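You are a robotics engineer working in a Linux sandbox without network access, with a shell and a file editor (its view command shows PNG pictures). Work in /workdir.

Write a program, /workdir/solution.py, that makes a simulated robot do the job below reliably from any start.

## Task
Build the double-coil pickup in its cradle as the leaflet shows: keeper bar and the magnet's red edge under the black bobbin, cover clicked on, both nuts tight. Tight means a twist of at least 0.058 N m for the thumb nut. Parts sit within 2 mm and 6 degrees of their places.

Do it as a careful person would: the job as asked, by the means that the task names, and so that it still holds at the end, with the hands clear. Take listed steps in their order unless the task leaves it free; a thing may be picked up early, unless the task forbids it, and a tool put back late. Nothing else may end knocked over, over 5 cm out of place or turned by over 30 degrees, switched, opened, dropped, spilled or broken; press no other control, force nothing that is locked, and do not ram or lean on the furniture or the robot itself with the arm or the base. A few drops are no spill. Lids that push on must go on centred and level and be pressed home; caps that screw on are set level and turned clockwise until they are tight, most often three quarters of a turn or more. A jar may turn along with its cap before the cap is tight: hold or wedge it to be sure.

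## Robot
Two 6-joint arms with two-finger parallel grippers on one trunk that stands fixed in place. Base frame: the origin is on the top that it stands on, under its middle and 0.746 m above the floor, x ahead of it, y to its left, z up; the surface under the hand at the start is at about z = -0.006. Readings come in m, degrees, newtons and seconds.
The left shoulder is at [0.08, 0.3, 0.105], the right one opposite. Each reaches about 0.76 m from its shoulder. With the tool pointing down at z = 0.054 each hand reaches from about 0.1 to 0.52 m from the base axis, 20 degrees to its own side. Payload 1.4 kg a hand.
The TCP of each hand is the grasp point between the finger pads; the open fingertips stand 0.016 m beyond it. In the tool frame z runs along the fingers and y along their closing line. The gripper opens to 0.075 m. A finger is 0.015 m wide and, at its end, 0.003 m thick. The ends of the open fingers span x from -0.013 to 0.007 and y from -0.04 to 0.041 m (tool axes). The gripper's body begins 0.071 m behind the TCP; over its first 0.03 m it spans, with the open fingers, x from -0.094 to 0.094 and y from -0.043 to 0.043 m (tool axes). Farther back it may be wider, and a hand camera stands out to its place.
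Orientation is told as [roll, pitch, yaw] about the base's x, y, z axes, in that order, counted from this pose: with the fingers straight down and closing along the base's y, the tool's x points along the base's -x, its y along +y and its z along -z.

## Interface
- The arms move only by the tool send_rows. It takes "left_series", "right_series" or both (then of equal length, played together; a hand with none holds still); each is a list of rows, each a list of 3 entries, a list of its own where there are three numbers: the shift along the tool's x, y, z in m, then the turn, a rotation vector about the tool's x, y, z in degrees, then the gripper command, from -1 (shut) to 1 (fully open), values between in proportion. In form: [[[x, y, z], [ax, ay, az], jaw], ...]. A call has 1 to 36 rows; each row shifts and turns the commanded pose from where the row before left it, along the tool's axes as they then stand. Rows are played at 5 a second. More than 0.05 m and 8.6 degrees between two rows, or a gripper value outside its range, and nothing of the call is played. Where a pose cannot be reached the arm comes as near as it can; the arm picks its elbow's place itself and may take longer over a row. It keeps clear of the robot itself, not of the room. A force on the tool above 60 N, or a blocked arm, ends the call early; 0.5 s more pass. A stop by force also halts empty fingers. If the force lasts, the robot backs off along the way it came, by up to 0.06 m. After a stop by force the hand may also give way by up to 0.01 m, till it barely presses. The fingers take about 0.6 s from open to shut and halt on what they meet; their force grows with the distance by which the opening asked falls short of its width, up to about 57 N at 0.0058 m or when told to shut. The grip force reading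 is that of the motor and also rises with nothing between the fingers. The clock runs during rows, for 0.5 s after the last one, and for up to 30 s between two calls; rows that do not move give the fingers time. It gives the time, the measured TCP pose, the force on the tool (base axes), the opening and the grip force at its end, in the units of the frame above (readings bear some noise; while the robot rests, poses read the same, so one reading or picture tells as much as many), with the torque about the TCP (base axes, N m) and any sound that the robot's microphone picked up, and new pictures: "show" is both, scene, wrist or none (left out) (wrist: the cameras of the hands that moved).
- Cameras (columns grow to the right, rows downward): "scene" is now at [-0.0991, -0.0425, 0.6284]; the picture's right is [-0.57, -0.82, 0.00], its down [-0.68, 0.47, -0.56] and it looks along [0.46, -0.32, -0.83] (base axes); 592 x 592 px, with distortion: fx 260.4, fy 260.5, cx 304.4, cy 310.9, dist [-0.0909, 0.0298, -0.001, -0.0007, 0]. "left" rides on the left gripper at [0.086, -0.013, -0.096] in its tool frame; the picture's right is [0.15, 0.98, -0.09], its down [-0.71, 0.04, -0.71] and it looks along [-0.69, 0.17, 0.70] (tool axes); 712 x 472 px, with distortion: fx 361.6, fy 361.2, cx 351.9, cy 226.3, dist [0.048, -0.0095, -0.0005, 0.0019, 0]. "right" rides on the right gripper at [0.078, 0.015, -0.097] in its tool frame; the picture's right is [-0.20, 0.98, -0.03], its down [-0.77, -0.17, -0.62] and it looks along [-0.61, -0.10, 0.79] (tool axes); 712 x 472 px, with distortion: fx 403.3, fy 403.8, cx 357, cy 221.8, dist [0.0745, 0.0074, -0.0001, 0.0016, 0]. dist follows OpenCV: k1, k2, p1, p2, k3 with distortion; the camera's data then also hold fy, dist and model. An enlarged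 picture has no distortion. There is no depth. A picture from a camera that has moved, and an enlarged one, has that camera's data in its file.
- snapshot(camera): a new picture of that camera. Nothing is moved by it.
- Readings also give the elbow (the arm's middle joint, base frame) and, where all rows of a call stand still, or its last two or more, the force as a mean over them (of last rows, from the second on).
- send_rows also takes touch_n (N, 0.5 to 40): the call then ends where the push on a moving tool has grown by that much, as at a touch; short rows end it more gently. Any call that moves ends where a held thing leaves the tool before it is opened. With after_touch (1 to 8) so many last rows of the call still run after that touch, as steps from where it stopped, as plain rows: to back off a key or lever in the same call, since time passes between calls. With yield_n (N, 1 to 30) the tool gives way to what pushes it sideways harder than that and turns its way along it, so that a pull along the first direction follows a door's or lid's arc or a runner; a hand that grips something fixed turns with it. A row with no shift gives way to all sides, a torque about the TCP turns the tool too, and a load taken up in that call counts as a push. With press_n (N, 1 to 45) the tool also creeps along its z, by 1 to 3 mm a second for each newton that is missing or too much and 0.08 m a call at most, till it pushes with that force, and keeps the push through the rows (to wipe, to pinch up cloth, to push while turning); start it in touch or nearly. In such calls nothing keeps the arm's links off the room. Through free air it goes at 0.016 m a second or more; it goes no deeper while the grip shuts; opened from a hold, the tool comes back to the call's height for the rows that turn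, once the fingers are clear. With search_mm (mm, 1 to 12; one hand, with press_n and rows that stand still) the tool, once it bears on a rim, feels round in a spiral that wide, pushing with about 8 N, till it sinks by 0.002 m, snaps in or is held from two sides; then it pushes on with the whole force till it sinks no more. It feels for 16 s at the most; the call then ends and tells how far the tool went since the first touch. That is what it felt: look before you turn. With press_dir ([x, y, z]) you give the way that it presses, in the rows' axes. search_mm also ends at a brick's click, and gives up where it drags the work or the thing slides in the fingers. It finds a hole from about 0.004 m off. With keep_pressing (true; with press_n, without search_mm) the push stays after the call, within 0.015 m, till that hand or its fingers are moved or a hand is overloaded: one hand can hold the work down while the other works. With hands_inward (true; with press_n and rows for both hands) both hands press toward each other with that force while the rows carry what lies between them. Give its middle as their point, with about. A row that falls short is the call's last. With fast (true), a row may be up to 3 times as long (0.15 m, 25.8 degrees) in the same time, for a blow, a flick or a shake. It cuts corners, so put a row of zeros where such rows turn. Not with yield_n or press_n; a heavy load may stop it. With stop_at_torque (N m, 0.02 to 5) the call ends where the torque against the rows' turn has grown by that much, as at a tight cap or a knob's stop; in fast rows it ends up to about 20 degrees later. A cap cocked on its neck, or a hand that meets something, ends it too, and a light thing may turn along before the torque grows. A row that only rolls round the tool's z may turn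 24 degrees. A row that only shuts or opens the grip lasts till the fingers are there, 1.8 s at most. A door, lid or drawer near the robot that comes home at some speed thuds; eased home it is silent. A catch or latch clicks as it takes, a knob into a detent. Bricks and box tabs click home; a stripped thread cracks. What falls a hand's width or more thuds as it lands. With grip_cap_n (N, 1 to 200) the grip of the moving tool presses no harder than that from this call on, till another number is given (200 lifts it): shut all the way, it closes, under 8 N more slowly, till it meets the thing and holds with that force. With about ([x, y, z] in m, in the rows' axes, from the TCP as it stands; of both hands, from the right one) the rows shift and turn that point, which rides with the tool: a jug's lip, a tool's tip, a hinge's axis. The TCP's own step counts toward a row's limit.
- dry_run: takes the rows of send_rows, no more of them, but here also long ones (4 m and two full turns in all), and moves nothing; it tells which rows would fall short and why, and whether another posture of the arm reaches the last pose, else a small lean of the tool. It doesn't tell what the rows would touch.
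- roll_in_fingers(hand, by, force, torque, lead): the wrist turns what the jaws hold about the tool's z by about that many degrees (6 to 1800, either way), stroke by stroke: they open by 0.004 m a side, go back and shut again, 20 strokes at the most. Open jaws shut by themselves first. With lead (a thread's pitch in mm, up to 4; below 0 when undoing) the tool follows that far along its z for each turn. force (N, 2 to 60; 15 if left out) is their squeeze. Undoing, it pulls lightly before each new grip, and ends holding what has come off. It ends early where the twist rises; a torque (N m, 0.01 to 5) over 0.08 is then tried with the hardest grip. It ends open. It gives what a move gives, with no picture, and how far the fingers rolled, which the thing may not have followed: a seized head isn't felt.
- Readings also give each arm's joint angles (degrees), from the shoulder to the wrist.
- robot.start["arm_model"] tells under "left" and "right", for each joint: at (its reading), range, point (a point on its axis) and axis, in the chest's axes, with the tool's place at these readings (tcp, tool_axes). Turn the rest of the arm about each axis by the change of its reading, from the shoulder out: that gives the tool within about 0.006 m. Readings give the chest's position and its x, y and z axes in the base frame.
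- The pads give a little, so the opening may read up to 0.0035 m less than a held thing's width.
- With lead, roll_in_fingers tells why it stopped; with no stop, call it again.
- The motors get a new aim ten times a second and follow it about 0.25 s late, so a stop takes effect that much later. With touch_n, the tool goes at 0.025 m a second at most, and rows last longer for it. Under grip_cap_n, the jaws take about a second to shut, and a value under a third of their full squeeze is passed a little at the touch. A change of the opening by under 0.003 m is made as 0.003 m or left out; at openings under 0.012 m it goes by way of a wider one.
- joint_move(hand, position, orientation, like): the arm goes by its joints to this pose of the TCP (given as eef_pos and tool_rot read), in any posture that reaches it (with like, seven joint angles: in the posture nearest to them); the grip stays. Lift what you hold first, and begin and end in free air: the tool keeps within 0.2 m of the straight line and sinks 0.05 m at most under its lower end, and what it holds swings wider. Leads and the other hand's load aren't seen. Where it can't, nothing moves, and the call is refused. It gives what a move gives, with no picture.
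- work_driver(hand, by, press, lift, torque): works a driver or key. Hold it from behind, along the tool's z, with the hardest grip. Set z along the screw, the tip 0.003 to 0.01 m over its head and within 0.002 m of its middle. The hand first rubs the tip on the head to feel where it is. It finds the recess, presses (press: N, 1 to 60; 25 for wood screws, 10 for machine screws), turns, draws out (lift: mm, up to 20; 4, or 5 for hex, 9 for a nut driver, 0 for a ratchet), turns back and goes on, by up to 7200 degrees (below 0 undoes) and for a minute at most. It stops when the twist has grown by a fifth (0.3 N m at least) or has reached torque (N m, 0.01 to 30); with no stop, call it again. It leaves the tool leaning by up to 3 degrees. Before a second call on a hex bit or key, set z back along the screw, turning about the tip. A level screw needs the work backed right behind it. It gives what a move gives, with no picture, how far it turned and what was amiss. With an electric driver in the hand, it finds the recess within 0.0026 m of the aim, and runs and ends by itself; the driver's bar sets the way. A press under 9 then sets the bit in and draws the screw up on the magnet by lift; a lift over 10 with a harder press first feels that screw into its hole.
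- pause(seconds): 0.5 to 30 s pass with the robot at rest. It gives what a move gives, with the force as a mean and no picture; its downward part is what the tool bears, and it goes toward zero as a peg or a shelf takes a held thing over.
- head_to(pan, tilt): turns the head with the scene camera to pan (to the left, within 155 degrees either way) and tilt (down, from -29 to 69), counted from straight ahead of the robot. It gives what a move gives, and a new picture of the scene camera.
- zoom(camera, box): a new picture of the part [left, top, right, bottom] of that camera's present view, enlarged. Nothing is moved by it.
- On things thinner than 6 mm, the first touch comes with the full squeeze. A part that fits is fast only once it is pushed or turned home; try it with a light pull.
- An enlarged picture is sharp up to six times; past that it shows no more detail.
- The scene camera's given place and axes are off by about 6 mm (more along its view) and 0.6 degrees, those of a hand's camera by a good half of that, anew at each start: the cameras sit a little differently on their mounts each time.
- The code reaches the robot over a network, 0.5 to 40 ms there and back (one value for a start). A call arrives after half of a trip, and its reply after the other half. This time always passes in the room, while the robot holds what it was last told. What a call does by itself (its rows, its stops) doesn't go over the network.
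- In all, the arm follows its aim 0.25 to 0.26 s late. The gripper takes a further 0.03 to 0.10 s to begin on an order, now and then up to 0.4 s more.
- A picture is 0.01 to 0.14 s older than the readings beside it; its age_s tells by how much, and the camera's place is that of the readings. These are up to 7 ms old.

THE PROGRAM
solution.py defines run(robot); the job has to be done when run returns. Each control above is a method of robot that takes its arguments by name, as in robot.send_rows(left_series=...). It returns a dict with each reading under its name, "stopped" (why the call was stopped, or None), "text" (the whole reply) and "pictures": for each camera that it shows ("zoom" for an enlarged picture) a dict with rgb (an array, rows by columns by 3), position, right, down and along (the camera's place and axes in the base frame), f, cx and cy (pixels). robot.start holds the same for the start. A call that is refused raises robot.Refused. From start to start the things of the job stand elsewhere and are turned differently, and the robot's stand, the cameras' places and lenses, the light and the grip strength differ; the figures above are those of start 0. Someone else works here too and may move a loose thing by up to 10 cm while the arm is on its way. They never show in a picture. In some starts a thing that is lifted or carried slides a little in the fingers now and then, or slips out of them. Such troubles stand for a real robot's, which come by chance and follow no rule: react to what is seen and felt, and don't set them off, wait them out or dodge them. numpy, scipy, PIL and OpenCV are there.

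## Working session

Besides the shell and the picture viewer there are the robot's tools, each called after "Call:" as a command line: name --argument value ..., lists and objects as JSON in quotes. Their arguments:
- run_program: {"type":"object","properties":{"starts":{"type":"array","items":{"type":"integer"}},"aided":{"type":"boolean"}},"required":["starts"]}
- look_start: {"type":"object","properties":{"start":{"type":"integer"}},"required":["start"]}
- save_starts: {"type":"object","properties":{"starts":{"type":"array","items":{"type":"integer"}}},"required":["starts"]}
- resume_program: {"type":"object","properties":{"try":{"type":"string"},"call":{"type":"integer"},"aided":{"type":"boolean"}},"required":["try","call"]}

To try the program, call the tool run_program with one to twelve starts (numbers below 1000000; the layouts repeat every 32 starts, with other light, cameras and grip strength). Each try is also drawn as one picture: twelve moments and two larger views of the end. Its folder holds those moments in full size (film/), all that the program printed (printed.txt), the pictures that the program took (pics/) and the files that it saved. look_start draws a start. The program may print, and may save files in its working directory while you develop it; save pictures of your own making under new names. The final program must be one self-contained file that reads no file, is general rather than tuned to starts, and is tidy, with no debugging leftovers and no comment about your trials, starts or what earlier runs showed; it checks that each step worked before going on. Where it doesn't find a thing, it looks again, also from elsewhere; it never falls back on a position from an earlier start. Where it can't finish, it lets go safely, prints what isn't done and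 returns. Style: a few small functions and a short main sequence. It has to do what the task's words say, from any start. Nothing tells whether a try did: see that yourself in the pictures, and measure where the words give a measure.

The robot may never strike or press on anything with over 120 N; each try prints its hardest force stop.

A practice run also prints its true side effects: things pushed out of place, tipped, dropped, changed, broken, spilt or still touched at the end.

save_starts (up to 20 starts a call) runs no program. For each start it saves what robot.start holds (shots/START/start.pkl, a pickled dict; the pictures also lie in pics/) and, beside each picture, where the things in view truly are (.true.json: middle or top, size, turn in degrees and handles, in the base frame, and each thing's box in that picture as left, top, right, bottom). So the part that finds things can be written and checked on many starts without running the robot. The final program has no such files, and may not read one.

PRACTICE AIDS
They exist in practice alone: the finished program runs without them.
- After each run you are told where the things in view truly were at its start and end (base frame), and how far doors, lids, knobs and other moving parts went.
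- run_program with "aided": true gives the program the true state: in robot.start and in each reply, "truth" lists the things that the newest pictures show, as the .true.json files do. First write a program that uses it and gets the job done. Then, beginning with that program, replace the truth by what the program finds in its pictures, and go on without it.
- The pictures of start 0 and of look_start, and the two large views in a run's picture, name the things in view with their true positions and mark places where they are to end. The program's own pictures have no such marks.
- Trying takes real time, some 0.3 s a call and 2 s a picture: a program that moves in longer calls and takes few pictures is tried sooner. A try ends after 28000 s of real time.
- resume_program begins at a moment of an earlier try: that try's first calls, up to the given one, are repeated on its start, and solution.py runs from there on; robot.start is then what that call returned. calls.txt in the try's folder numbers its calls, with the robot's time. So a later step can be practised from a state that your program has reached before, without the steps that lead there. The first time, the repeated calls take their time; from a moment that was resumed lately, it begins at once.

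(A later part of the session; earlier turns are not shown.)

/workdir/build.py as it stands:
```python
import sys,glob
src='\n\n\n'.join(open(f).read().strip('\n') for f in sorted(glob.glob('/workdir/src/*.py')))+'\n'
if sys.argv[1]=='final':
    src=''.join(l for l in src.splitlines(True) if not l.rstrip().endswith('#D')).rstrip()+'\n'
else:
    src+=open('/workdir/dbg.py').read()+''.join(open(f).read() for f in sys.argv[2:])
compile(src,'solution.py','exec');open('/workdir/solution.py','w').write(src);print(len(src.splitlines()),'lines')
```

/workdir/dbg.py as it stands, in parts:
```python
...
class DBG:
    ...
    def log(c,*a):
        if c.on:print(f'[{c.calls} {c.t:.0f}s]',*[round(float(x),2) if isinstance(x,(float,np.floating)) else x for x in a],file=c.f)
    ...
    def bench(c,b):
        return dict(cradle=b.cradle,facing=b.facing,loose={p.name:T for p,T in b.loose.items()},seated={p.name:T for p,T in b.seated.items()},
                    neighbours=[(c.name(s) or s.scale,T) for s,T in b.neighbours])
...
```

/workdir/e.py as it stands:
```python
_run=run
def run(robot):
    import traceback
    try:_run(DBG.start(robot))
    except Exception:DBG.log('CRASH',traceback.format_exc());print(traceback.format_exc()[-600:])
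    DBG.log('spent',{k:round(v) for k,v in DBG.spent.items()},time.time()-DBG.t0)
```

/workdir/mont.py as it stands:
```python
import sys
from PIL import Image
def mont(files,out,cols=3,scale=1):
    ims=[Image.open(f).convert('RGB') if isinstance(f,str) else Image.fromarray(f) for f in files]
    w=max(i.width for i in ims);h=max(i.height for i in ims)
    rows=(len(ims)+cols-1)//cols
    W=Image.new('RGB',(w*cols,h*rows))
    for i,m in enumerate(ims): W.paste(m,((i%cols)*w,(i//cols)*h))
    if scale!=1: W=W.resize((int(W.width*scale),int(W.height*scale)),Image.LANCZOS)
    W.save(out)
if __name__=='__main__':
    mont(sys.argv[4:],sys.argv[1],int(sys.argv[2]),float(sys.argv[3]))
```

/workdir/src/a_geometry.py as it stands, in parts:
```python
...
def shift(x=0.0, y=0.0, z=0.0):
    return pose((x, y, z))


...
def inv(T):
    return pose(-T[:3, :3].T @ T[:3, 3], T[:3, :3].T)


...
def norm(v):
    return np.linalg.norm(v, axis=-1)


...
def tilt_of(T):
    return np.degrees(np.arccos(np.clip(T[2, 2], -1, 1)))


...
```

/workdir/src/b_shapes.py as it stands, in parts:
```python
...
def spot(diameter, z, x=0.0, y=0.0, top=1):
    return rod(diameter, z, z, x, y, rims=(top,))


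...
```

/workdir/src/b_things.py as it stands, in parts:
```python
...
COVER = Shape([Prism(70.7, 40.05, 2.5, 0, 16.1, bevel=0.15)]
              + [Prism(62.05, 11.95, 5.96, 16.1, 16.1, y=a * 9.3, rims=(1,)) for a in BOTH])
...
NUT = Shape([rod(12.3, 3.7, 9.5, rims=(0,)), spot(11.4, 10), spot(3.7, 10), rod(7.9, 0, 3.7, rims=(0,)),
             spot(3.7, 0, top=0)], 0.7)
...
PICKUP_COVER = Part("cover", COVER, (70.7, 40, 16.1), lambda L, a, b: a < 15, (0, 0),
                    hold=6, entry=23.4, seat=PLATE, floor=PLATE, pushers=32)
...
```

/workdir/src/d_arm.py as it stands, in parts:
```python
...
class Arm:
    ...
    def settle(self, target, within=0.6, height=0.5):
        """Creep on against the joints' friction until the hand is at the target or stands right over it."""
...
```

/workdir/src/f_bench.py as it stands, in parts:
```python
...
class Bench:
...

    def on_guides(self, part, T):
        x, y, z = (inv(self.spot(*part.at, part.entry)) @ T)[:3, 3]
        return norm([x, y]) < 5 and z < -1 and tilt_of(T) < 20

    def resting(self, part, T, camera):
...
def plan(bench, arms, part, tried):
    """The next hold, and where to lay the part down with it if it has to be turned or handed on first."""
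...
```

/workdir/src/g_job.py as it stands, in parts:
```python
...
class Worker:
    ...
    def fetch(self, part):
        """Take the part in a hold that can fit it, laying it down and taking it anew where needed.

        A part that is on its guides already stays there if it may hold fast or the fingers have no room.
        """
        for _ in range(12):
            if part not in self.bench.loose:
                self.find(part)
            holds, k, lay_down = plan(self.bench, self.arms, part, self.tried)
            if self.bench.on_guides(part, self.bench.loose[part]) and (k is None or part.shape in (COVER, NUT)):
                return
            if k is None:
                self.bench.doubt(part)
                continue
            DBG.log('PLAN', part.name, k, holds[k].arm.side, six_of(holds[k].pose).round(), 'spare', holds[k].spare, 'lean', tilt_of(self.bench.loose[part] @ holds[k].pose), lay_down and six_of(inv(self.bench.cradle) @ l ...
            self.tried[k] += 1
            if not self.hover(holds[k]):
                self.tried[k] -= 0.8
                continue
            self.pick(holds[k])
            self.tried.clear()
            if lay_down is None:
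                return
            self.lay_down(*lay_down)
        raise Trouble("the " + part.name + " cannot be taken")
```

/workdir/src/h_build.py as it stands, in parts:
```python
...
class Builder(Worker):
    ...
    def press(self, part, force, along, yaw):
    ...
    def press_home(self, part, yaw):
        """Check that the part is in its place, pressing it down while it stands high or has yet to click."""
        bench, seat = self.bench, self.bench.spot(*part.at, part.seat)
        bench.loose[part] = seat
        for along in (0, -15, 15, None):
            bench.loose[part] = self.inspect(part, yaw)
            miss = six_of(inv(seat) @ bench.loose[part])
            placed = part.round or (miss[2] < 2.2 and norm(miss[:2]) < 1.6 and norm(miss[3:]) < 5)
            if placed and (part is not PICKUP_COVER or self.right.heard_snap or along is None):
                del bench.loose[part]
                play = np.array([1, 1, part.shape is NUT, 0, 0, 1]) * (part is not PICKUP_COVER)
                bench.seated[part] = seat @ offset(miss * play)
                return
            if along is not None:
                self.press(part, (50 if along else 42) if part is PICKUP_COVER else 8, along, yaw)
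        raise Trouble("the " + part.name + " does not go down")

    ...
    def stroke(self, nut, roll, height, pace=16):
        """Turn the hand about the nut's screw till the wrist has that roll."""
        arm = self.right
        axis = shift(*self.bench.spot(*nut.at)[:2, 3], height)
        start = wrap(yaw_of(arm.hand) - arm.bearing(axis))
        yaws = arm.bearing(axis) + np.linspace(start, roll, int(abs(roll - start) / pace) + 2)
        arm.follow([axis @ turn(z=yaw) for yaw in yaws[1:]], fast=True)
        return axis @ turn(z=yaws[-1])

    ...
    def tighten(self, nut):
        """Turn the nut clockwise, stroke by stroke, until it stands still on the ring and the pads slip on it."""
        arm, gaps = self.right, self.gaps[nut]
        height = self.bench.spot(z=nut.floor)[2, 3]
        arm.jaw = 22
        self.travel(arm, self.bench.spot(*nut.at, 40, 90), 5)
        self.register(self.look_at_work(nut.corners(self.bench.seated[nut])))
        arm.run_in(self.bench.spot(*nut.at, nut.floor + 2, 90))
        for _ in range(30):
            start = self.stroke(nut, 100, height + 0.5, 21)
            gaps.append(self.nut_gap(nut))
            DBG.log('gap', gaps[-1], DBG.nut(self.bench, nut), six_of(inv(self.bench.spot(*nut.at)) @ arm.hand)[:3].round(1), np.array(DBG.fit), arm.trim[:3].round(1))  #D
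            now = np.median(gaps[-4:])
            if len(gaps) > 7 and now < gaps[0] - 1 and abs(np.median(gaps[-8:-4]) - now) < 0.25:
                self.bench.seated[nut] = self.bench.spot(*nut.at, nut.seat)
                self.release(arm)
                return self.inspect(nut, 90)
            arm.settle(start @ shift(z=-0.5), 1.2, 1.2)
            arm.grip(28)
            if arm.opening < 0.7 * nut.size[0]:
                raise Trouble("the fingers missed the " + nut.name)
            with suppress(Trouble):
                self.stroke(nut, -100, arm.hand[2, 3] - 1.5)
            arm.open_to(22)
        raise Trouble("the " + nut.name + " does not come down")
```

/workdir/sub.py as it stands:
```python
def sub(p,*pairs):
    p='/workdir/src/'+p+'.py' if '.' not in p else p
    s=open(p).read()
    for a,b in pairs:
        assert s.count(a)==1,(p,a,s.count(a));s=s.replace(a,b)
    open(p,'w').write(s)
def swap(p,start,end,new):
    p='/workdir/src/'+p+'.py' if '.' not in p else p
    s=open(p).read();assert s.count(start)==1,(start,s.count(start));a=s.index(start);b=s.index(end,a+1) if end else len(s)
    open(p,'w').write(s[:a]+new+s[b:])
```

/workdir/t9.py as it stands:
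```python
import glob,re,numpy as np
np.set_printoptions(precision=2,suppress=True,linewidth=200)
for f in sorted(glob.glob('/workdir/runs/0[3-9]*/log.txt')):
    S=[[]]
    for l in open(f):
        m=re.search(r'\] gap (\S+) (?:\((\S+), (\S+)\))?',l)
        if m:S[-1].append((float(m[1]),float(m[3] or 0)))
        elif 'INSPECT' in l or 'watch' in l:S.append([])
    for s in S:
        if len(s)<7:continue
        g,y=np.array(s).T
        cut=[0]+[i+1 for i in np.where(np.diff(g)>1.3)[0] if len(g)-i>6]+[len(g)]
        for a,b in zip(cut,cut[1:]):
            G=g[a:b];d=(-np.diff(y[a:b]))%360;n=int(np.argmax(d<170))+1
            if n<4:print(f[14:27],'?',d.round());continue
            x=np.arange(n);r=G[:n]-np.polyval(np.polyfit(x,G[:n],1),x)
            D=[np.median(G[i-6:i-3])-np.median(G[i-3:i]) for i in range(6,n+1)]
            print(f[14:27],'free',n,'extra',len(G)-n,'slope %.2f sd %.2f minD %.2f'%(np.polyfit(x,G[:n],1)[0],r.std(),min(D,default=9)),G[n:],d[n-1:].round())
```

Call:
run_program --starts '[144,125,127,114]' --aided true

```text
start 144: the program ran to its end; ended at 1399 s after 831 calls; force stops 0; side effects: none; picture: runs/039_start144/film.png
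truly, at the start (base frame, m): maple spacer middle [0.224, -0.041, 0.023], turned -107.0 degrees; steel keeper bar middle [0.287, -0.049, 0.023], turned -89.0 degrees; bar magnet middle [0.343, -0.058, 0.023], turned -86.0 degrees; black bobbin middle [0.221, 0.044, 0.019], turned -170.0 degrees; cream bobbin middle [0.378, 0.092, 0.019], turned 173.0 degrees; mounting ring middle [0.211, -0.332, 0.023], turned 112.0 degrees; height sleeve middle [0.224, -0.443, 0.029], turned -97.0 degrees; pickup cover middle [0.139, -0.126, 0.015], turned 131.0 degrees; thumb nut middle [0.271, -0.449, 0.026], turned -12.0 degrees; thumb nut middle [0.318, -0.454, 0.026], turned -25.0 degrees; black dome knob middle [0.364, 0.231, 0.027], turned -97.0 degrees; folded red t-shirt middle [0.088, -0.635, 0.028], turned -95.0 degrees; folded red t-shirt middle [0.106, -0.632, 0.007], turned -98.0 degrees; large ring nut middle [0.287, 0.269, 0.021], turned -97.0 degrees; alloy jig middle [0.344, 0.396, 0.021], turned -97.0 degrees; cream dome knob middle [0.357, 0.178, 0.027], turned -97.0 degrees
truly, at the end (base frame, m): black bobbin middle [0.286, -0.191, 0.043], turned -97.0 degrees; cream bobbin middle [0.267, -0.188, 0.043], turned -97.0 degrees; mounting ring middle [0.277, -0.19, 0.044], turned -97.0 degrees; pickup cover middle [0.277, -0.19, 0.042], turned 83.0 degrees; thumb nut middle [0.283, -0.144, 0.052], turned -153.0 degrees; thumb nut middle [0.271, -0.235, 0.052], turned 165.0 degrees; alloy jig middle [0.344, 0.396, 0.021], turned -97.0 degrees; control plate work board middle [0.344, 0.396, 0.012], turned -97.0 degrees; large ring nut middle [0.287, 0.269, 0.021], turned -97.0 degrees; small black ring nut middle [0.281, 0.22, 0.021], turned -97.0 degrees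; black dome knob middle [0.364, 0.231, 0.027], turned -97.0 degrees; small silver ring nut middle [0.275, 0.171, 0.021], turned -97.0 degrees; cream dome knob middle [0.357, 0.178, 0.027], turned -97.0 degrees; folded red t-shirt middle [0.088, -0.635, 0.028], turned -95.0 degrees; folded red t-shirt middle [0.106, -0.632, 0.007], turned -98.0 degrees; brass control plate middle [0.413, 0.579, 0.019], turned -97.0 degrees

start 125: the program ran to its end; ended at 1436 s after 853 calls; force stops 0; side effects: none; picture: runs/039_start125/film.png
truly, at the start (base frame, m): maple spacer middle [0.269, -0.064, 0.015], turned -64.0 degrees; steel keeper bar middle [0.217, -0.057, 0.015], turned -101.0 degrees; bar magnet middle [0.322, -0.053, 0.015], turned -94.0 degrees; black bobbin middle [0.21, 0.054, 0.012], turned 154.0 degrees; cream bobbin middle [0.392, 0.09, 0.006], turned 127.0 degrees; mounting ring middle [0.238, -0.323, 0.016], turned 119.0 degrees; pickup cover middle [0.162, -0.204, 0.008], turned -88.0 degrees; thumb nut middle [0.301, -0.423, 0.018], turned -73.0 degrees; thumb nut middle [0.345, -0.423, 0.018], turned 174.0 degrees; black dome knob middle [0.32, 0.226, 0.024], turned -88.0 degrees; control plate leaflet middle [0.522, 0.407, 0.131], turned -89.0 degrees; cream dome knob middle [0.322, 0.169, 0.024], turned -88.0 degrees; pickup base plate middle [0.276, -0.187, 0.031], turned -89.0 degrees; alloy jig middle [0.272, 0.4, 0.017], turned -88.0 degrees; double-coil pickup leaflet middle [0.56, -0.189, 0.131], turned -90.0 degrees; large ring nut middle [0.231, 0.254, 0.018], turned -88.0 degrees
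truly, at the end (base frame, m): black bobbin middle [0.285, -0.186, 0.034], turned -90.0 degrees; cream bobbin middle [0.267, -0.187, 0.034], turned 90.0 degrees; mounting ring middle [0.277, -0.187, 0.035], turned -90.0 degrees; pickup cover middle [0.276, -0.187, 0.033], turned -90.0 degrees; thumb nut middle [0.276, -0.145, 0.043], turned -135.0 degrees; thumb nut middle [0.276, -0.229, 0.043], turned 35.0 degrees; alloy jig middle [0.272, 0.4, 0.017], turned -88.0 degrees; control plate work board middle [0.272, 0.4, 0.007], turned -88.0 degrees; large ring nut middle [0.231, 0.254, 0.018], turned -88.0 degrees; black dome knob middle [0.32, 0.226, 0.024], turned -88.0 degrees; small black ring nut middle [0.233, 0.2, 0.018], turned -88.0 degrees; brass control plate middle [0.316, 0.608, 0.016], turned -88.0 degrees; cream dome knob middle [0.322, 0.169, 0.024], turned -88.0 degrees; control plate leaflet middle [0.522, 0.407, 0.131], turned -89.0 degrees; small silver ring nut middle [0.235, 0.147, 0.018], turned -88.0 degrees; folded red t-shirt middle [0.146, -0.653, 0.022], turned -88.0 degrees

start 127: the program ran to its end; ended at 1440 s after 802 calls; force stops 0; side effects: none; picture: runs/039_start127/film.png
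truly, at the start (base frame, m): maple spacer middle [0.215, 0.046, 0.021], turned 102.0 degrees; steel keeper bar middle [0.274, 0.062, 0.021], turned -80.0 degrees; bar magnet middle [0.327, 0.065, 0.021], turned 100.0 degrees; black bobbin middle [0.278, 0.21, 0.018], turned 71.0 degrees; cream bobbin middle [0.324, 0.191, 0.018], turned -158.0 degrees; mounting ring middle [0.282, -0.218, 0.021], turned 109.0 degrees; pickup cover middle [0.381, -0.016, 0.02], turned -104.0 degrees; thumb nut middle [0.364, -0.308, 0.024], turned -139.0 degrees; thumb nut middle [0.408, -0.3, 0.024], turned 156.0 degrees; cream dome knob middle [0.284, 0.277, 0.03], turned -80.0 degrees; black dome knob middle [0.274, 0.336, 0.03], turned -80.0 degrees; small silver ring nut middle [0.197, 0.242, 0.024], turned -80.0 degrees; double-coil pickup leaflet middle [0.524, 0.05, 0.124], turned -75.0 degrees; small black ring nut middle [0.187, 0.297, 0.024], turned -80.0 degrees; pickup base plate middle [0.3, -0.072, 0.037], turned -80.0 degrees; humbucker work board middle [0.3, -0.072, 0.013], turned -80.0 degrees
truly, at the end (base frame, m): black bobbin middle [0.31, -0.07, 0.04], turned 100.0 degrees; cream bobbin middle [0.292, -0.074, 0.04], turned -80.0 degrees; mounting ring middle [0.302, -0.072, 0.041], turned -80.0 degrees; pickup cover middle [0.301, -0.072, 0.039], turned -80.0 degrees; thumb nut middle [0.294, -0.03, 0.049], turned 35.0 degrees; thumb nut middle [0.308, -0.115, 0.049], turned -53.0 degrees; black dome knob middle [0.274, 0.336, 0.03], turned -80.0 degrees; large ring nut middle [0.178, 0.352, 0.024], turned -80.0 degrees; cream dome knob middle [0.284, 0.277, 0.03], turned -80.0 degrees; small black ring nut middle [0.187, 0.297, 0.024], turned -80.0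 degrees; alloy jig middle [0.2, 0.509, 0.023], turned -80.0 degrees; control plate work board middle [0.2, 0.509, 0.013], turned -80.0 degrees; small silver ring nut middle [0.197, 0.242, 0.024], turned -80.0 degrees; control plate leaflet middle [0.45, 0.553, 0.124], turned -80.0 degrees; folded red t-shirt middle [0.245, -0.552, 0.027], turned -79.0 degrees; double-coil pickup leaflet middle [0.524, 0.05, 0.124], turned -75.0 degrees

start 114: the program ran to its end; ended at 1241 s after 715 calls; force stops 0; side effects: none; picture: runs/039_start114/film.png
truly, at the start (base frame, m): maple spacer middle [0.228, -0.047, 0.016], turned 65.0 degrees; steel keeper bar middle [0.288, -0.045, 0.016], turned -115.0 degrees; bar magnet middle [0.344, -0.046, 0.016], turned 98.0 degrees; black bobbin middle [0.302, 0.085, 0.013], turned -122.0 degrees; cream bobbin middle [0.174, 0.083, 0.008], turned 38.0 degrees; mounting ring middle [0.222, -0.331, 0.017], turned 120.0 degrees; height sleeve middle [0.194, -0.437, 0.023], turned -94.0 degrees; height sleeve middle [0.241, -0.44, 0.023], turned -94.0 degrees; pickup cover middle [0.17, -0.154, 0.014], turned 154.0 degrees; thumb nut middle [0.288, -0.443, 0.02], turned 86.0 degrees; thumb nut middle [0.335, -0.446, 0.02], turned 164.0 degrees; folded red t-shirt middle [0.115, -0.64, 0.021], turned -92.0 degrees; black dome knob middle [0.349, 0.226, 0.023], turned -94.0 degrees; folded red t-shirt middle [0.132, -0.636, 0.001], turned -95.0 degrees; alloy jig middle [0.319, 0.403, 0.016], turned -94.0 degrees; cream dome knob middle [0.345, 0.169, 0.023], turned -94.0 degrees
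truly, at the end (base frame, m): black bobbin middle [0.291, -0.186, 0.036], turned -94.0 degrees; cream bobbin middle [0.271, -0.184, 0.036], turned 86.0 degrees; mounting ring middle [0.282, -0.186, 0.038], turned -94.0 degrees; pickup cover middle [0.281, -0.185, 0.036], turned -94.0 degrees; thumb nut middle [0.285, -0.14, 0.046], turned 78.0 degrees; thumb nut middle [0.278, -0.231, 0.046], turned 114.0 degrees; alloy jig middle [0.319, 0.403, 0.016], turned -94.0 degrees; control plate work board middle [0.319, 0.403, 0.006], turned -94.0 degrees; large ring nut middle [0.264, 0.263, 0.017], turned -94.0 degrees; green tone pot middle [0.274, 0.551, 0.029], turned -94.0 degrees; small black ring nut middle [0.26, 0.209, 0.017], turned -94.0 degrees; black dome knob middle [0.349, 0.226, 0.023], turned -94.0 degrees; small silver ring nut middle [0.257, 0.156, 0.017], turned -94.0 degrees; brass control plate middle [0.384, 0.604, 0.015], turned -94.0 degrees; cream dome knob middle [0.345, 0.169, 0.023], turned -94.0 degrees; folded red t-shirt middle [0.115, -0.64, 0.021], turned -92.0 degrees
```

```bash
cd /workdir; ./Q 144 125 127 114 | grep -v "^[0-9]* held thing"; python3 t9.py | grep ^039
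```

```text
== 144
173 SLID 0.65 0.85 [0.41 -0.07 -2.48 0.05 -1.5 0.25]
289 TROUBLE held thing left the tool
394 SLID 0.72 0.86 [-0.77 -0.02 1.15 0.03 0.43 -0]
2 2 3 2 3 2 2 2 2 2 2  inspect: .89 .95 .89 .91 .91 .84 .82 .8 .73 .78 .75 .7 .68 .74 
hover: .72 .77 .99 .88 .87 .91 .64 .62 .82 .84 .81 .84 .83 
== 125
134 SLID 0.7 0.91 [-0.21 -0.11 -0.09 0.04 -0.12 0.06]
159 pressed 10.16 False
174 pressed 9.13 False
189 pressed 9.46 False
350 TROUBLE held thing left the tool
636 SLID 0.57 0.92 [0.45 -0.1 0.23 0.02 -2.97 0]
2 2 5 2 3 2 2 2 2 2 2  inspect: .9 .95 .81 .74 .72 .87 .9 .85 .79 .78 .86 .72 .72 .76 .71 .63 .77 
hover: .76 .82 .98 .93 .75 .66 .79 .83 .88 .87 .85 .78 .79 
== 127
304 pressed 6.78 False
429 SLID 0.68 0.86 [-0.96 -0.08 1.04 0.01 0.85 0]
2 2 3 2 2 2 2 2 2 2 2  inspect: .87 .97 .91 .81 .79 .79 .78 .73 .81 .71 .74 .79 .7 .54 .74 
hover: .72 .74 .97 .78 .85 .91 .79 .87 .9 .81 .8 .82 .78 .85 
== 114
551 TROUBLE the right nut is not between the fingers
2 2 3 2 2 2 2 2 2 2 2  inspect: .89 .93 .98 .89 .9 .78 .77 .85 .75 .74 .68 .68 .7 .72 
hover: .81 .77 .95 .94 .89 .78 .69 .89 .78 .79 .76 .82 
039_start114/ free 12 extra 5 slope -0.36 sd 0.09 minD 0.89 [0.31 0.33 0.31 0.32 0.33] [84.  8.  3.  2.  1.]
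039_start114/ free 13 extra 5 slope -0.30 sd 0.06 minD 0.77 [-0.34 -0.35 -0.37 -0.36 -0.5 ] [18.  1.  1.  1.  1.]
039_start125/ free 11 extra 5 slope -0.34 sd 0.06 minD 0.93 [0.   0.04 0.04 0.05 0.07] [114.   5.   1.   1.   1.]
039_start125/ free 11 extra 5 slope -0.28 sd 0.01 minD 0.81 [-0.18 -0.16 -0.18 -0.18 -0.17] [115.   2.   1.   1.   1.]
039_start127/ free 10 extra 5 slope -0.34 sd 0.18 minD 0.74 [-0.01 -0.03 -0.17 -0.1  -0.  ] [64. 11.  4.  2.  1.]
039_start127/ free 10 extra 5 slope -0.27 sd 0.03 minD 0.74 [-0.29 -0.34 -0.3  -0.34 -0.37] [51.  3.  0. 19.  4.]
039_start144/ free 13 extra 5 slope -0.37 sd 0.16 minD 0.72 [-0.2  -0.17 -0.19 -0.23 -0.23] [139.   9.   1.   1.   0.]
039_start144/ free 13 extra 6 slope -0.29 sd 0.04 minD 0.73 [-0.34 -0.16 -0.19 -0.34 -0.16 -0.31] [152.   5.   0.   1.   0.   1.]
```

View /workdir/runs/039_start125/film.png

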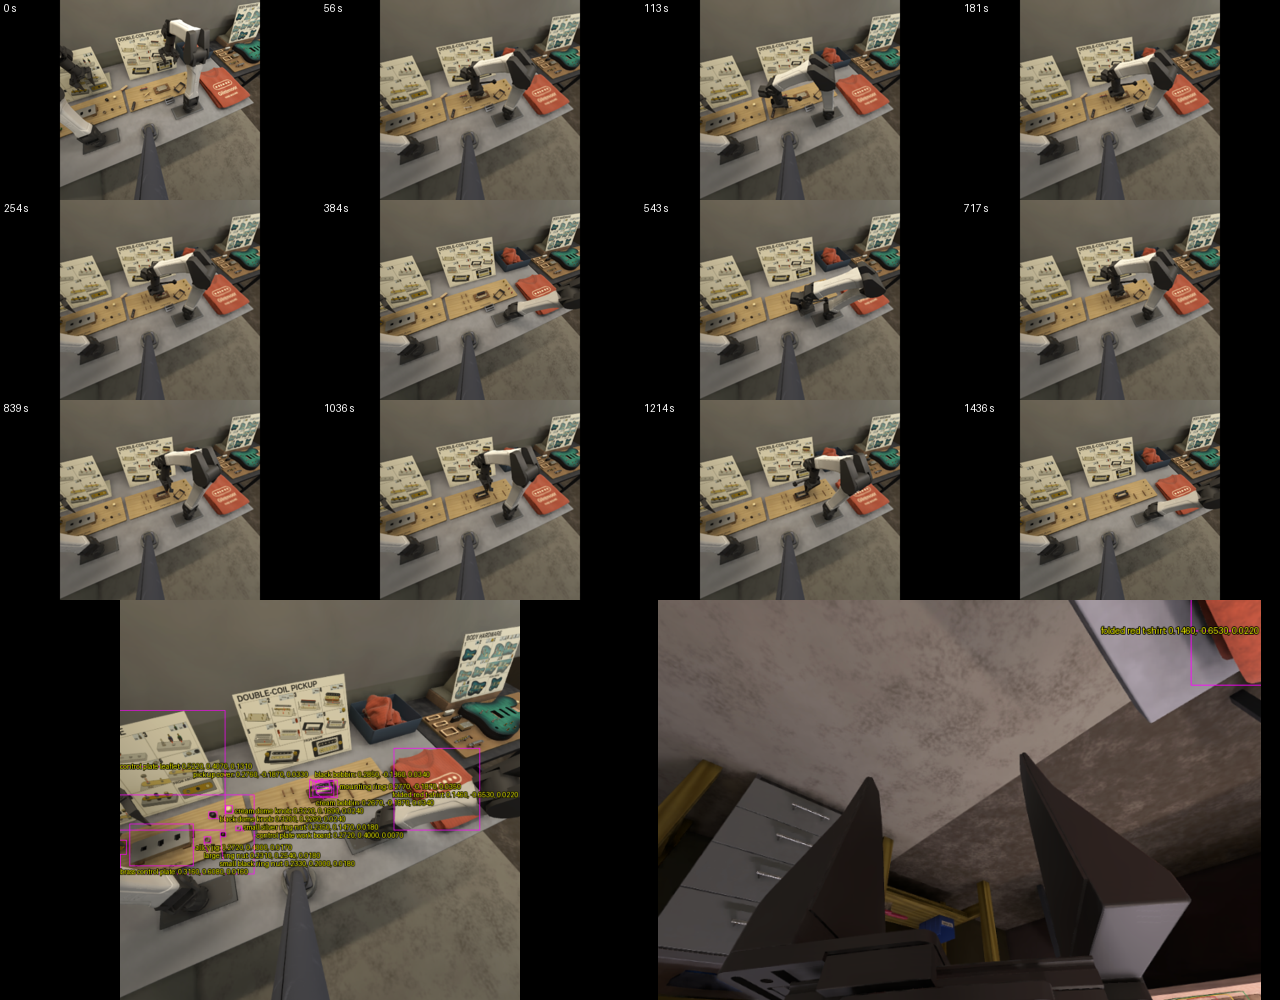

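```bash
cd /workdir; awk -F'[][ ]' '$2>=85 && $2<=196' runs/039_start125/log.txt | cut -c1-170 | grep -v settle; echo; awk -F'[][ ]' '$2>=540 && $2<=580' runs/039_start114/log.txt | cut -c1-170; ./P <<'E'
import glob
from mont import mont
fs=[f for f in sorted(glob.glob('runs/039_start125/dbg/*_inspect.jpg'))][2:6]
mont(fs+['runs/039_start114/dbg/0551_nut.jpg',sorted(glob.glob('runs/039_start114/dbg/*_nut.jpg'))[1]],'tmp/a.png',2,0.9)
E
```

```text
[85 154s] gripped 4.2 5.43 [-0.27  0.67 -0.28 -0.05 -0.09 -0.06] 0.42
[88 159s] watch 0.79 0.38 held [-0.6  0.1 -0.1 -0.2] 0.75 trim [-0.2 -0.5  0.1] off [ 1.4 -1.2 25.9 -0.   0.1 -0.4] F 0.12
[92 164s] watch 0.81 0.31 held [-0.6  0.  -0.1 -0.2] 0.73 trim [-0.2 -0.1  0. ] off [-0.9 -0.5 19.8 -0.   0.2 -0.1] F -0.64
[99 174s] watch 0.85 0.85 held [-0.5  0.  -0.1 -0.2] 0.77 trim [-0.5 -0.1  0.1] off [ 0.1 -0.4 14.4 -0.   0.   0.2] F -0.44
[103 181s] SUNK maple spacer pecks 2 [-0.3 -0.4  9.8  0.2 -0.1  0. ] 2.26
[107 184s] INSPECT maple spacer 0.75 0.95 285 [ 0.1  0.1 -0.   1.4  0.6 -0.1] [78.  4. 31.]
[107 184s] PLAN magnet 1 right [  0.   0.  -0.   0.   0. 180.] spare 10 lean 0.03 None
[110 189s] twins magnet 0 0.98 350 508.4 0 0.84 351 171.38
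[110 189s] hover magnet 0.98 [ 0.   0.3  0.1  0.1 -0.   0. ] tilt 0.12
[112 192s] measure magnet 0.92 [ 0.36  0.37  0.1  -0.    0.02  0.05] z -2.75
[117 200s] gripped 10.8 11.89 [-0.05  0.21 -0.17  0.1  -0.01  0.06] -0.76
[120 205s] watch 0.97 0.66 held [-0.3 -0.1  0.  -0. ] 0.77 trim [-0.5 -0.1  0.1] off [-0.8 -0.1 20.7  0.   0.3 -0.1] F 0.64
[124 210s] watch 0.75 0.85 held [-1.4 -0.1 -0.1 -0.4] 0.76 trim [ 0.1 -1.   0.1] off [ 2.2  0.5 13.1 -0.   0.3 -0.2] F -0.78
[128 215s] watch 0.8 0.88 held [-1.4 -0.1 -0.1 -0.3] 0.76 trim [-0.4 -0.2  0.2] off [-0.7 -0.2 13.   0.1  0.2  0.2] F -0.98
[134 223s] SLID 0.7 0.91 [-0.21 -0.11 -0.09  0.04 -0.12  0.06]
[134 223s] watch 0.7 0.91 held [-0. -0.  0.  0.] 0.75 trim [ 0.1 -0.6  0.1] off [-0.9  0.6 13.5 -0.1 -0.2 -0. ] F -1.58
[137 227s] watch 0.76 0.84 held [-1.2 -0.1 -0.1 -0.1] 0.75 trim [-0.5 -0.   0.1] off [ 0.7 -0.3 13.3 -0.   0.   0.1] F -0.58
[141 232s] watch 0.81 0.91 held [-1.2 -0.  -0.1 -0.3] 0.76 trim [-0.1 -0.2  0.2] off [ 0.1  0.1 13.  -0.1  0.3 -0.1] F -2.38
[141 232s] SUNK magnet pecks 5 [ 0.1  0.1 13.  -0.1  0.3 -0.1] -2.38
[145 236s] INSPECT magnet 0.8 0.81 350 [ 0.1 -0.2  2.6  0.1 -1.6 -0.1] [47. 60. 41.]
[159 262s] pressed 10.16 False
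[162 264s] INSPECT magnet 0.81 0.74 350 [ 0.4 -0.   2.6 -0.2 -1.6  0.1] [45. 59. 40.]
[174 286s] pressed 9.13 False
[177 288s] INSPECT magnet 0.8 0.72 350 [ 0.3  0.1  2.4  0.3 -1.5 -0.1] [47. 60. 41.]
[189 311s] pressed 9.46 False
[192 313s] INSPECT magnet 0.8 0.87 350 [ 0.4  0.8  0.9 -0.7 -0.5  0. ] [46. 59. 40.]
[192 313s] PLAN black bobbin 1 right [  0.   0.   3.   0.   0. 180.] spare 10 lean 0.03 None
[195 322s] twins black bobbin 0 0.93 417 487.64 179 0.93 344 401.27
[195 322s] hover black bobbin 0.93 [-0.   0.3  0.5  0.3  0.1  0.2] tilt 0.33

[540 917s] settle 1 [-0.34  0.55 -0.27]
[545 926s] gap 0.68 (0.041, -6.0) [-0.6  2.3 29.4] [0.62 0.58] [ 0.4 -1.4 -0.2]
[546 928s] settle 1 [0.53 0.01 0.2 ]
[551 937s] TROUBLE the right nut is not between the fingers
[556 949s] TEXT snapshot taken
[564 949s] board now 0.55 [-0.03  0.14  0.    0.    0.    0.02]
[570 963s] gap 0.58 (0.041, 52.0) [-1.   1.8 27.9] [0.77 0.73] [-0.7 -0.2 -0.5]
[572 966s] settle 2 [ 0.3   0.07 -0.15]
[577 975s] gap 0.31 (0.041, -148.0) [-0.5  1.2 28.5] [0.74 0.65] [-0.8 -0.7 -0.5]
[578 977s] settle 1 [0.62 0.42 0.68]
```

View /workdir/tmp/a.png

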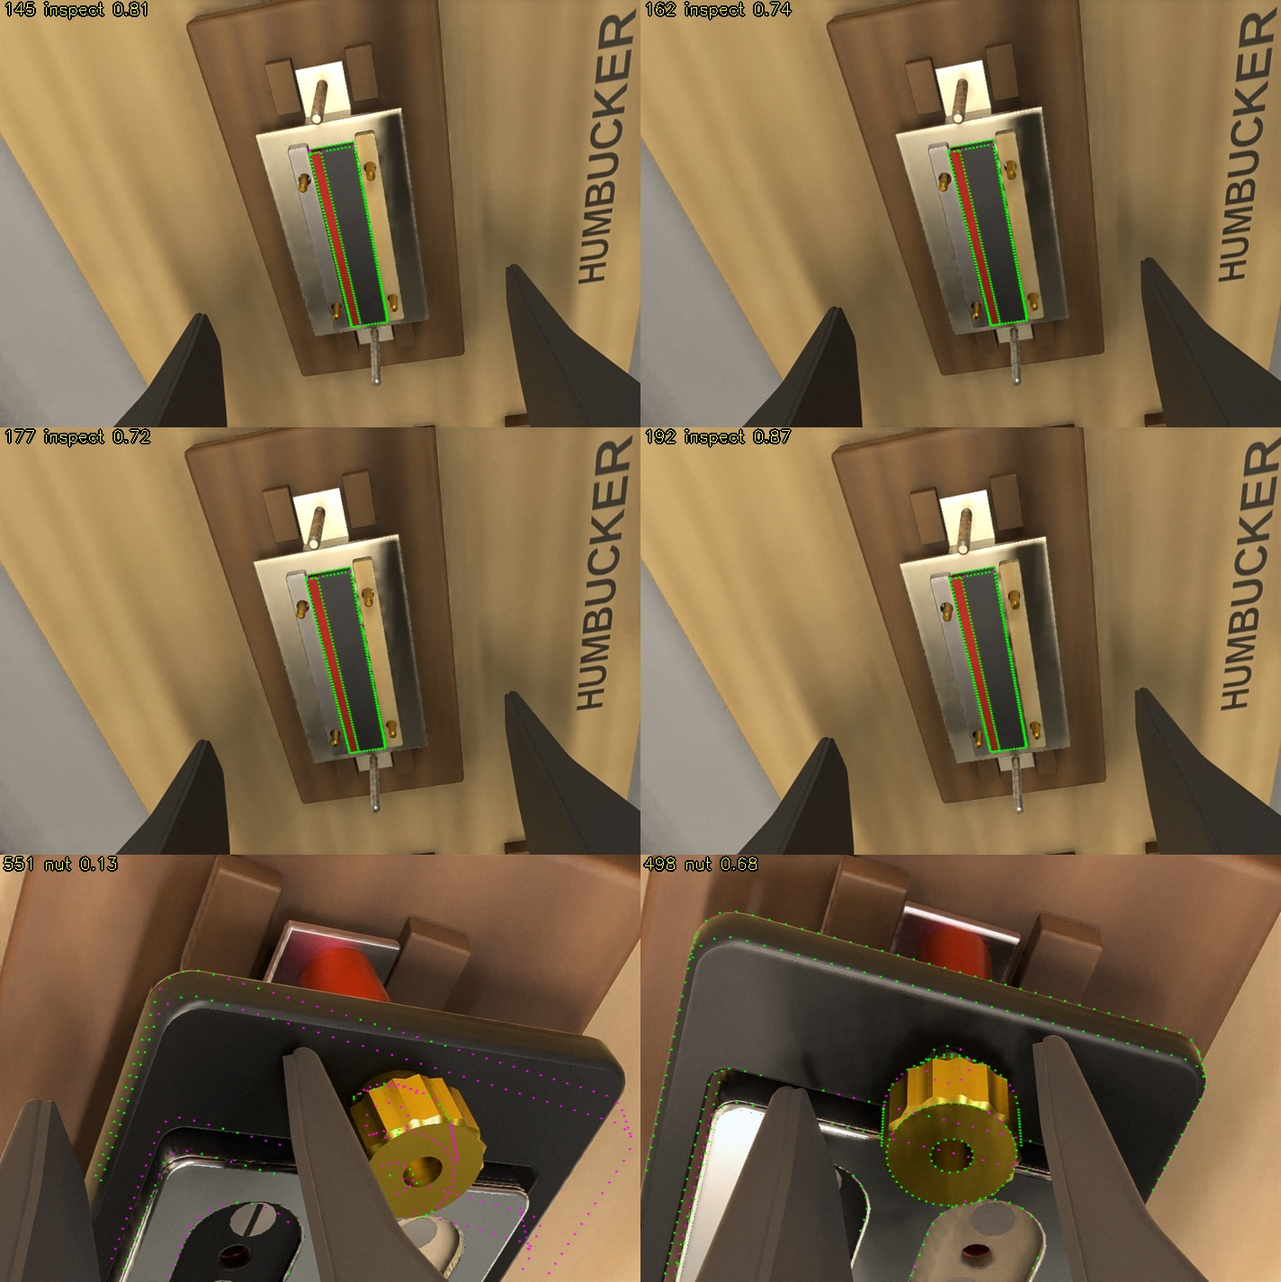

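```bash
cd /workdir; ./M 114 527 553 | cut -c1-150; ./L 114 "\] gap" | head -12; ./L 114 "cost" | tail -1; grep -n "^ *54[6-9]\|^ *55[01]" runs/039_start114/calls.txt | cut -c1-200
```

```text
528 [271.1 -234.8 50.7 0.1 -0.1 117.2] lag [0.2 0.2 -0.1 0.2 0.1 -0.1] F [-0.9 -0.9 0.4] w 22.0 0.1
529 [271 -234.6 50.9 0 -0.1 117.3] lag [0.1 0.5 0.1 0.1 0 0.] F [1.0 0.0 0.9] w 12.1 25.3
530 [271.3 -235.7 50.6 -0.3 -0.4 -82.3] lag [-0.6 -0.8 0.5 -0.4 0 0.5] F [0.5 -0.7 2.0] w 12.1 24.8
531 [271.3 -235.6 50.1 -0.2 -0.4 -82.4] lag [-0.6 -0.7 0.1 -0.4 -0.1 0.4] F [0.6 -0.3 1.1] w 22.0 0.1
532 [274.1 -235.2 52.3 -0.2 -0.2 116.8] lag [2.3 -0.5 0.4 0.1 -0.1 -0.4] F [3.0 3.1 2.2] w 22.0 0.0
534 [271.9 -234 50.4 0 0.2 117.2] lag [0.7 0.3 -0.3 -0.1 0.1 -0.1] F [1.4 0.6 0.1] w 22.0 0.0
535 [271.7 -234.4 50.4 0 0.2 117.2] lag [0.5 -0.1 -0.3 -0.1 0.1 -0.1] F [0.1 0.5 -0.6] w 12.2 24.1
536 [271.7 -235.4 50.5 -0.3 -0.2 -82.2] lag [-0.1 -0.5 0.9 -0.3 0.1 0.6] F [1.5 0.3 -0.3] w 12.2 23.5
537 [271.6 -235.6 50.4 -0.4 -0.3 -82.2] lag [-0.2 -0.8 0.8 -0.4 0.1 0.6] F [1.4 -0.2 2.5] w 22.1 0.1
538 [273.9 -234.3 51.7 -0.3 -0.1 116.8] lag [2 0.5 -0.2 0 -0.1 -0.4] F [1.9 1.1 1.8] w 22.1 0.1
540 [271.9 -235.1 51 -0.3 -0.2 117.4] lag [0.8 0.1 0 0 -0.3 0.1] F [0.6 -0.2 0.1] w 22.1 0.1
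541 [271.6 -234.9 51 -0.2 -0.1 117.3] lag [0.5 0.3 0 -0.1 -0.2 -0.] F [0.5 -0.1 -0.1] w 11.9 23.7
542 [271.8 -234.4 50.9 -0.2 -0.1 -82.5] lag [-0.1 0.6 0.7 -0.2 0.1 0.3] F [-0.4 0.1 0.1] w 11.9 23.4
543 [272 -234.8 50.6 -0.2 -0.1 -82.5] lag [0.1 0.1 0.4 -0.2 0.1 0.3] F [-1.0 0.0 -0.3] w 22.0 0.0
544 [273.9 -234.1 52.3 -0.2 -0.2 116.6] lag [2.1 0.7 0.4 0.1 -0.1 -0.6] F [2.3 0.5 0.2] w 22.0 0.0
546 [271 -234.6 50.5 0 0.2 117.4] lag [0.2 0.6 -0.2 -0.1 0.1 -0.] F [1.5 1.2 0.8] w 22.0 0.0
547 [271.2 -234.8 50.4 0.2 0.1 117.4] lag [0.4 0.3 -0.3 0 0.1 -0.] F [0.6 0.0 -0.6] w 12.2 27.0
548 [271.9 -236 50.3 -0.5 -0.3 -82.4] lag [0 -1.1 0.7 -0.5 0.2 0.4] F [1.2 0.4 -0.6] w 12.2 26.9
549 [271.6 -236.1 49.7 -0.5 -0.2 -82.7] lag [-0.3 -1.2 0.1 -0.4 0.2 0.1] F [1.5 -0.3 0.9] w 22.1 0.1
550 [283.8 -230.9 54.4 -2.2 -2.4 116.9] lag [12.3 3.9 3.2 0.9 -2.6 -0.3] F [3.0 0.2 -0.3] w 22.3 0.6
552 [286 -229.7 55.3 -2.7 -3.2 117.4] lag [14.5 5.1 4.3 1.2 -3.3 0.1] F [2.7 1.1 1.4] w 30.2 0.0
553 [284.2 -230 73.2 -2.7 -2.6 117.6] lag [-1.1 0.5 -2.9 -0.3 0.4 0.2] F [0.4 -0.7 -1.2] w 30.2 0.0
[491 828s] gap 4.06 (0.044, -8.0) [-0.5 2.6 28.7] [0.79 0.7] [-0. -0.9 -0.2]
[498 840s] gap 3.75 (0.044, 153.0) [-0.6 1.6 29.6] [0.8 0.68] [-0.2 -0.9 -0.2]
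[504 851s] gap 3.48 (0.043, -47.0) [-0.6 2.1 28.6] [0.85 0.64] [0.1 -0.7 -0.2]
[510 862s] gap 3.09 (0.043, 113.0) [0.2 1.1 28.] [0.75 0.57] [-0. -0.8 -0.2]
[515 871s] gap 2.56 (0.043, -86.0) [-0.6 1.7 29.] [0.75 0.58] [-0.1 -0.7 -0.2]
[521 882s] gap 2.34 (0.043, 73.0) [0.3 2. 28.5] [0.74 0.58] [-0.5 -1. -0.2]
[527 893s] gap 2.0 (0.042, -126.0) [-0.2 2. 29.3] [0.8 0.7] [-0.1 -1.3 -0.2]
[533 904s] gap 1.67 (0.042, 34.0) [0. 2.6 29.5] [0.81 0.75] [-0. -0.9 -0.2]
[539 915s] gap 1.23 (0.042, -165.0) [-0. 2.8 28.9] [0.72 0.67] [0.4 -1.4 -0.2]
[545 926s] gap 0.68 (0.041, -6.0) [-0.6 2.3 29.4] [0.62 0.58] [0.4 -1.4 -0.2]
[570 963s] gap 0.58 (0.041, 52.0) [-1. 1.8 27.9] [0.77 0.73] [-0.7 -0.2 -0.5]
[577 975s] gap 0.31 (0.041, -148.0) [-0.5 1.2 28.5] [0.74 0.65] [-0.8 -0.7 -0.5]
[44 72s] cost 17.57 scale 1.0707 [0.1 -0.5 1.3 2. 1. -0.4 0.6 0.3 2.9 1.3 0.7 0. -0.3 0.1 0.1 0. -0.5 -0.8 8.8 -0.6 7.6]
546:546 928.1 s send_rows
547:547 929.6 s send_rows
548:548 933.0 s send_rows
549:549 934.1 s send_rows
550:550 936.9 s send_rows
551:551 936.9 s zoom
```

```bash
cd /workdir; cat > t11.py <<'E'
import glob,re,sys,numpy as np
np.set_printoptions(precision=1,suppress=True,linewidth=200)
# hand height over the cover's top in the nut strokes: at grip, after stroke, after opening, after return; largest lag
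for d in sorted(glob.glob('/workdir/runs/'+sys.argv[1]+'*')):
    try:log=open(d+'/log.txt').read()
    except:continue
    s=float(re.findall(r'scale (\S+)',log)[-1]);M={}
    for l in open(d+'/moves.txt'):
        a=re.findall(r'\[(.*?)\]',l);M[int(l.split()[0])]=[np.array(x.replace(',',' ').split(),float) for x in a]+[float(l.split()[-2])]
    R=[]
    for m in re.finditer(r'\[(\d+) \d+s\] gap \S+ (?:\(.*?\))? ?\[(.*?)\]',log):
        n=int(m[1]);z0=M[n-1][0][2]-float(m[2].split()[2])+24.9*s
        if all(n-k in M for k in range(1,5)) and M[n-4][3]<15:R.append([M[n-k][0][2]-z0 for k in (4,3,2,1)]+[np.linalg.norm(M[n-k][1][:2]) for k in (3,1)])
    if R:R=np.array(R);print(d[14:],'min',R.min(0)[:4],'mean',R.mean(0)[:4],'max',R.max(0))
E
python3 t11.py '03[4-9]'
```

```text
034_start104 min [ 0.7 -0.9 -0.9  0.5] mean [1.3 1.1 0.8 1.3] max [ 2.   2.1  2.1  2.  12.9  2.6]
034_start109 min [ 0.3  0.3 -0.5  0.8] mean [1.  0.9 0.6 2. ] max [ 1.9  1.7  1.6  2.5 10.7  2.3]
034_start97 min [ 0.2 -1.6 -1.   0.3] mean [0.8 0.5 0.6 2. ] max [ 2.   1.8  1.2  3.1 10.2  2.7]
034_start99 min [-0.1 -0.5 -0.7  0.2] mean [0.9 0.6 0.4 1.1] max [2.  1.5 1.4 2.1 2.2 2. ]
035_start120 min [-0.4 -0.4 -0.6 -0.2] mean [0.6 0.3 0.  0.5] max [1.7 1.5 1.2 1.9 2.3 1.6]
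035_start139 min [-0.  -0.5 -0.9 -0.5] mean [0.8 0.6 0.5 0.4] max [ 1.9  1.4  1.5  0.9 15.9  5.5]Traceback (most recent call last):
  File "/workdir/t11.py", line 7, in <module>
    s=float(re.findall(r'scale (\S+)',log)[-1]);M={}
            ~~~~~~~~~~~~~~~~~~~~~~~~~~~~~~^^^^
IndexError: list index out of range
```

```bash
cd /workdir; python3 t11.py '03[7-9]'; grep -n "held thing" runs/035_start139/log.txt | cut -c1-70; a=$(grep "held thing" runs/035_start139/log.txt | tail -1 | sed 's/\[\([0-9]*\).*/\1/'); ./M 139 $((a-14)) $((a+5)) | cut -c1-140
```

```text
037_start142 min [0.1 0.3 0.3 0. ] mean [0.9 0.9 0.7 0.9] max [ 2.   2.1  2.   1.5 13.9  2.3]
037_start190 min [-0.  -1.  -0.3 -0. ] mean [1.  0.9 0.6 0.7] max [ 1.9  1.9  1.9  1.8 13.   7.7]
037_start85 min [ 0.7 -1.  -1.1  0.2] mean [1.2 0.7 0.5 1.2] max [ 1.9  2.1  2.6  2.  13.   2.9]
037_start92 min [ 0.1  0.2 -0.   0.5] mean [1.2 0.9 0.6 1.3] max [2.3 1.9 1.8 2.5 2.7 2.2]
038_start105 min [ 0.2 -0.2 -0.2  1.1] mean [1.  0.8 0.8 2.1] max [2.2 2.  2.  2.9 3.8 2.8]
038_start113 min [ 0.5 -0.5 -0.8  1. ] mean [1.1 0.6 0.2 1.7] max [1.9 1.8 1.8 2.3 2.9 2.6]
038_start140 min [ 0.5 -0.7 -0.9  1.1] mean [1.3 0.4 0.2 2.1] max [2.1 1.1 1.2 2.6 7.8 2.3]
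039_start114 min [ 0.3 -0.1 -0.2  0.6] mean [1.2 0.8 0.6 1.5] max [2.  1.5 1.4 2.9 3.9 2.4]
039_start125 min [ 0.3  0.2 -0.1  1. ] mean [1.1 0.9 0.7 1.7] max [2.  2.  2.  2.5 2.1 3. ]
039_start127 min [-0.1 -0.3 -0.2 -0.5] mean [0.7 0.4 0.3 0.7] max [ 2.   1.2  0.9  1.5 14.9  7. ]
039_start144 min [ 0.1 -0.  -0.2  0.4] mean [1.4 1.  0.9 2.1] max [2.9 2.5 2.4 3.1 2.3 3.5]
314:[769 1330s] TEXT send_rows stopped in row 7 (right hand): the held
317:[776 1340s] TEXT send_rows stopped in row 8 (right hand): the held
320:[784 1352s] TEXT send_rows stopped in row 9 (right hand): the held
770 [316.8 -51.3 38.7 1.2 -2.3 44.8] lag [1.1 2.9 -0.2 0.7 -0.3 -0.3] F [-0.7 0.4 -0.1] w 21.9 0.0
771 [310.3 -57.9 38.2 0.4 -0.6 143.1] lag [0.9 2.9 -0.6 0.7 0 -0.6] F [1.5 2.1 0.8] w 21.9 0.0
773 [309.2 -60.1 39.2 0.1 0.6 143.9] lag [-0.1 -0.2 -0.9 0 0.2 -0.1] F [-1.9 -0.9 -1.0] w 21.9 0.0
774 [309.5 -61.1 39.8 0 0.3 143.8] lag [-0.5 -0.5 -0.8 0 0.2 -0.1] F [0.3 0.8 0.9] w 21.9 0.0
775 [309.5 -61.5 39.8 0.1 0.5 143.8] lag [-0.5 -1 -0.8 -0.1 0.2 -0.1] F [0.0 1.9 0.7] w 11.1 24.5
776 [320.5 -53.5 39.2 0.7 -2.9 28.2] lag [14.2 3.9 3 2.1 -2.9 84.5] F [-1.1 -0.3 0.4] w 0.0 5.9
777 [319.9 -52.9 39.3 1.1 -2.7 28.] lag [-0.7 0.6 0.1 0.3 0.3 -0.2] F [-1.1 -0.6 0.0] w 21.9 0.2
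778 [309.1 -63.2 38.7 0.3 1.4 143.2] lag [-0.5 -2.6 -0.1 -0.8 0.5 -0.5] F [2.9 1.5 0.7] w 21.9 0.1
780 [309.2 -61.6 39 0.4 0.4 143.9] lag [-1.2 -1.9 -0.8 -0.5 0.6 -0.] F [1.3 1.6 0.7] w 21.9 0.0
781 [309.1 -61.5 39.3 0.3 0.3 143.9] lag [-2 -2.2 -1.2 -0.5 0.7 0.1] F [0.3 -0.5 -0.8] w 21.9 0.1
782 [310.7 -61.4 39.3 0.2 -0.1 143.7] lag [-1.1 -2.5 -1.5 -0.3 0.6 0.] F [-1.8 -1.6 -0.9] w 21.9 0.3
783 [309.1 -61.1 39.2 0.2 0.1 143.9] lag [-2.7 -2.2 -1.6 -0.5 0.7 0.2] F [-3.0 -3.7 1.3] w 11.1 24.4
784 [322.9 -56 38.1 0.9 -2.9 13.2] lag [15.8 1.6 2.6 1.8 -3 69.5] F [0.4 0.7 0.5] w 0.0 0.2
785 [322 -54.4 38.9 1.3 -2.6 13.4] lag [-0.9 1.6 0.8 0.4 0.3 0.2] F [0.8 0.6 -0.4] w 21.9 0.0
786 [308 -63.3 38.7 0.7 1.1 143.5] lag [-1.6 -2.6 -0.1 -0.5 0.6 -0.2] F [2.3 2.3 0.9] w 22.2 0.1
788 [308 -62.7 38.9 0.6 1 143.6] lag [-1.7 -2.2 0 -0.4 0.6 -0.1] F [1.5 1.3 0.8] w 30.0 0.0
789 [304.6 -64.1 53.9 1.5 2.2 143.7] lag [-3 -1.9 -3.5 -0.5 0.8 0.] F [0.0 0.0 -1.4] w 30.0 0.0
```

```bash
cd /workdir; ./P <<'E'
from sub import *
sub('h_build',("for yaw in yaws[1:]], fast=True)","for yaw in yaws], fast=True)"),
("self.stroke(nut, 100, height + 0.5, 21)","self.stroke(nut, 100, height + 2.5, 21)"),
("arm.settle(start @ shift(z=-0.5), 1.2, 1.2)","arm.settle(start @ shift(z=-2.5), 1.2, 1.0)"),
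("self.press(part, (50 if along else 42) if part is PICKUP_COVER else 8, along, yaw)","self.press(part, (42 if part is PICKUP_COVER else 9) + 8 * bool(along), along, yaw)"))
sub('f_bench',("""    def on_guides(self, part, T):
        x, y, z = (inv(self.spot(*part.at, part.entry)) @ T)[:3, 3]
        return norm([x, y]) < 5 and z < -1 and tilt_of(T) < 20
""","""    def on_guides(self, part, T, depth=1.0):
        x, y, z = (inv(self.spot(*part.at, part.entry)) @ T)[:3, 3]
        return norm([x, y]) < 5 and z < -depth and tilt_of(T) < 20
"""))
sub('g_job',("""            holds, k, lay_down = plan(self.bench, self.arms, part, self.tried)
            if self.bench.on_guides(part, self.bench.loose[part]) and (k is None or part.shape in (COVER, NUT)):
                return
            if k is None:
""","""            if part.shape in (COVER, NUT) and self.bench.on_guides(part, self.bench.loose[part]):
                return
            holds, k, lay_down = plan(self.bench, self.arms, part, self.tried)
            if k is None and self.bench.on_guides(part, self.bench.loose[part], -1.5):
                return
            if k is None:
"""))
E
python3 build.py dev e.py
```

```text
1710 lines
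```

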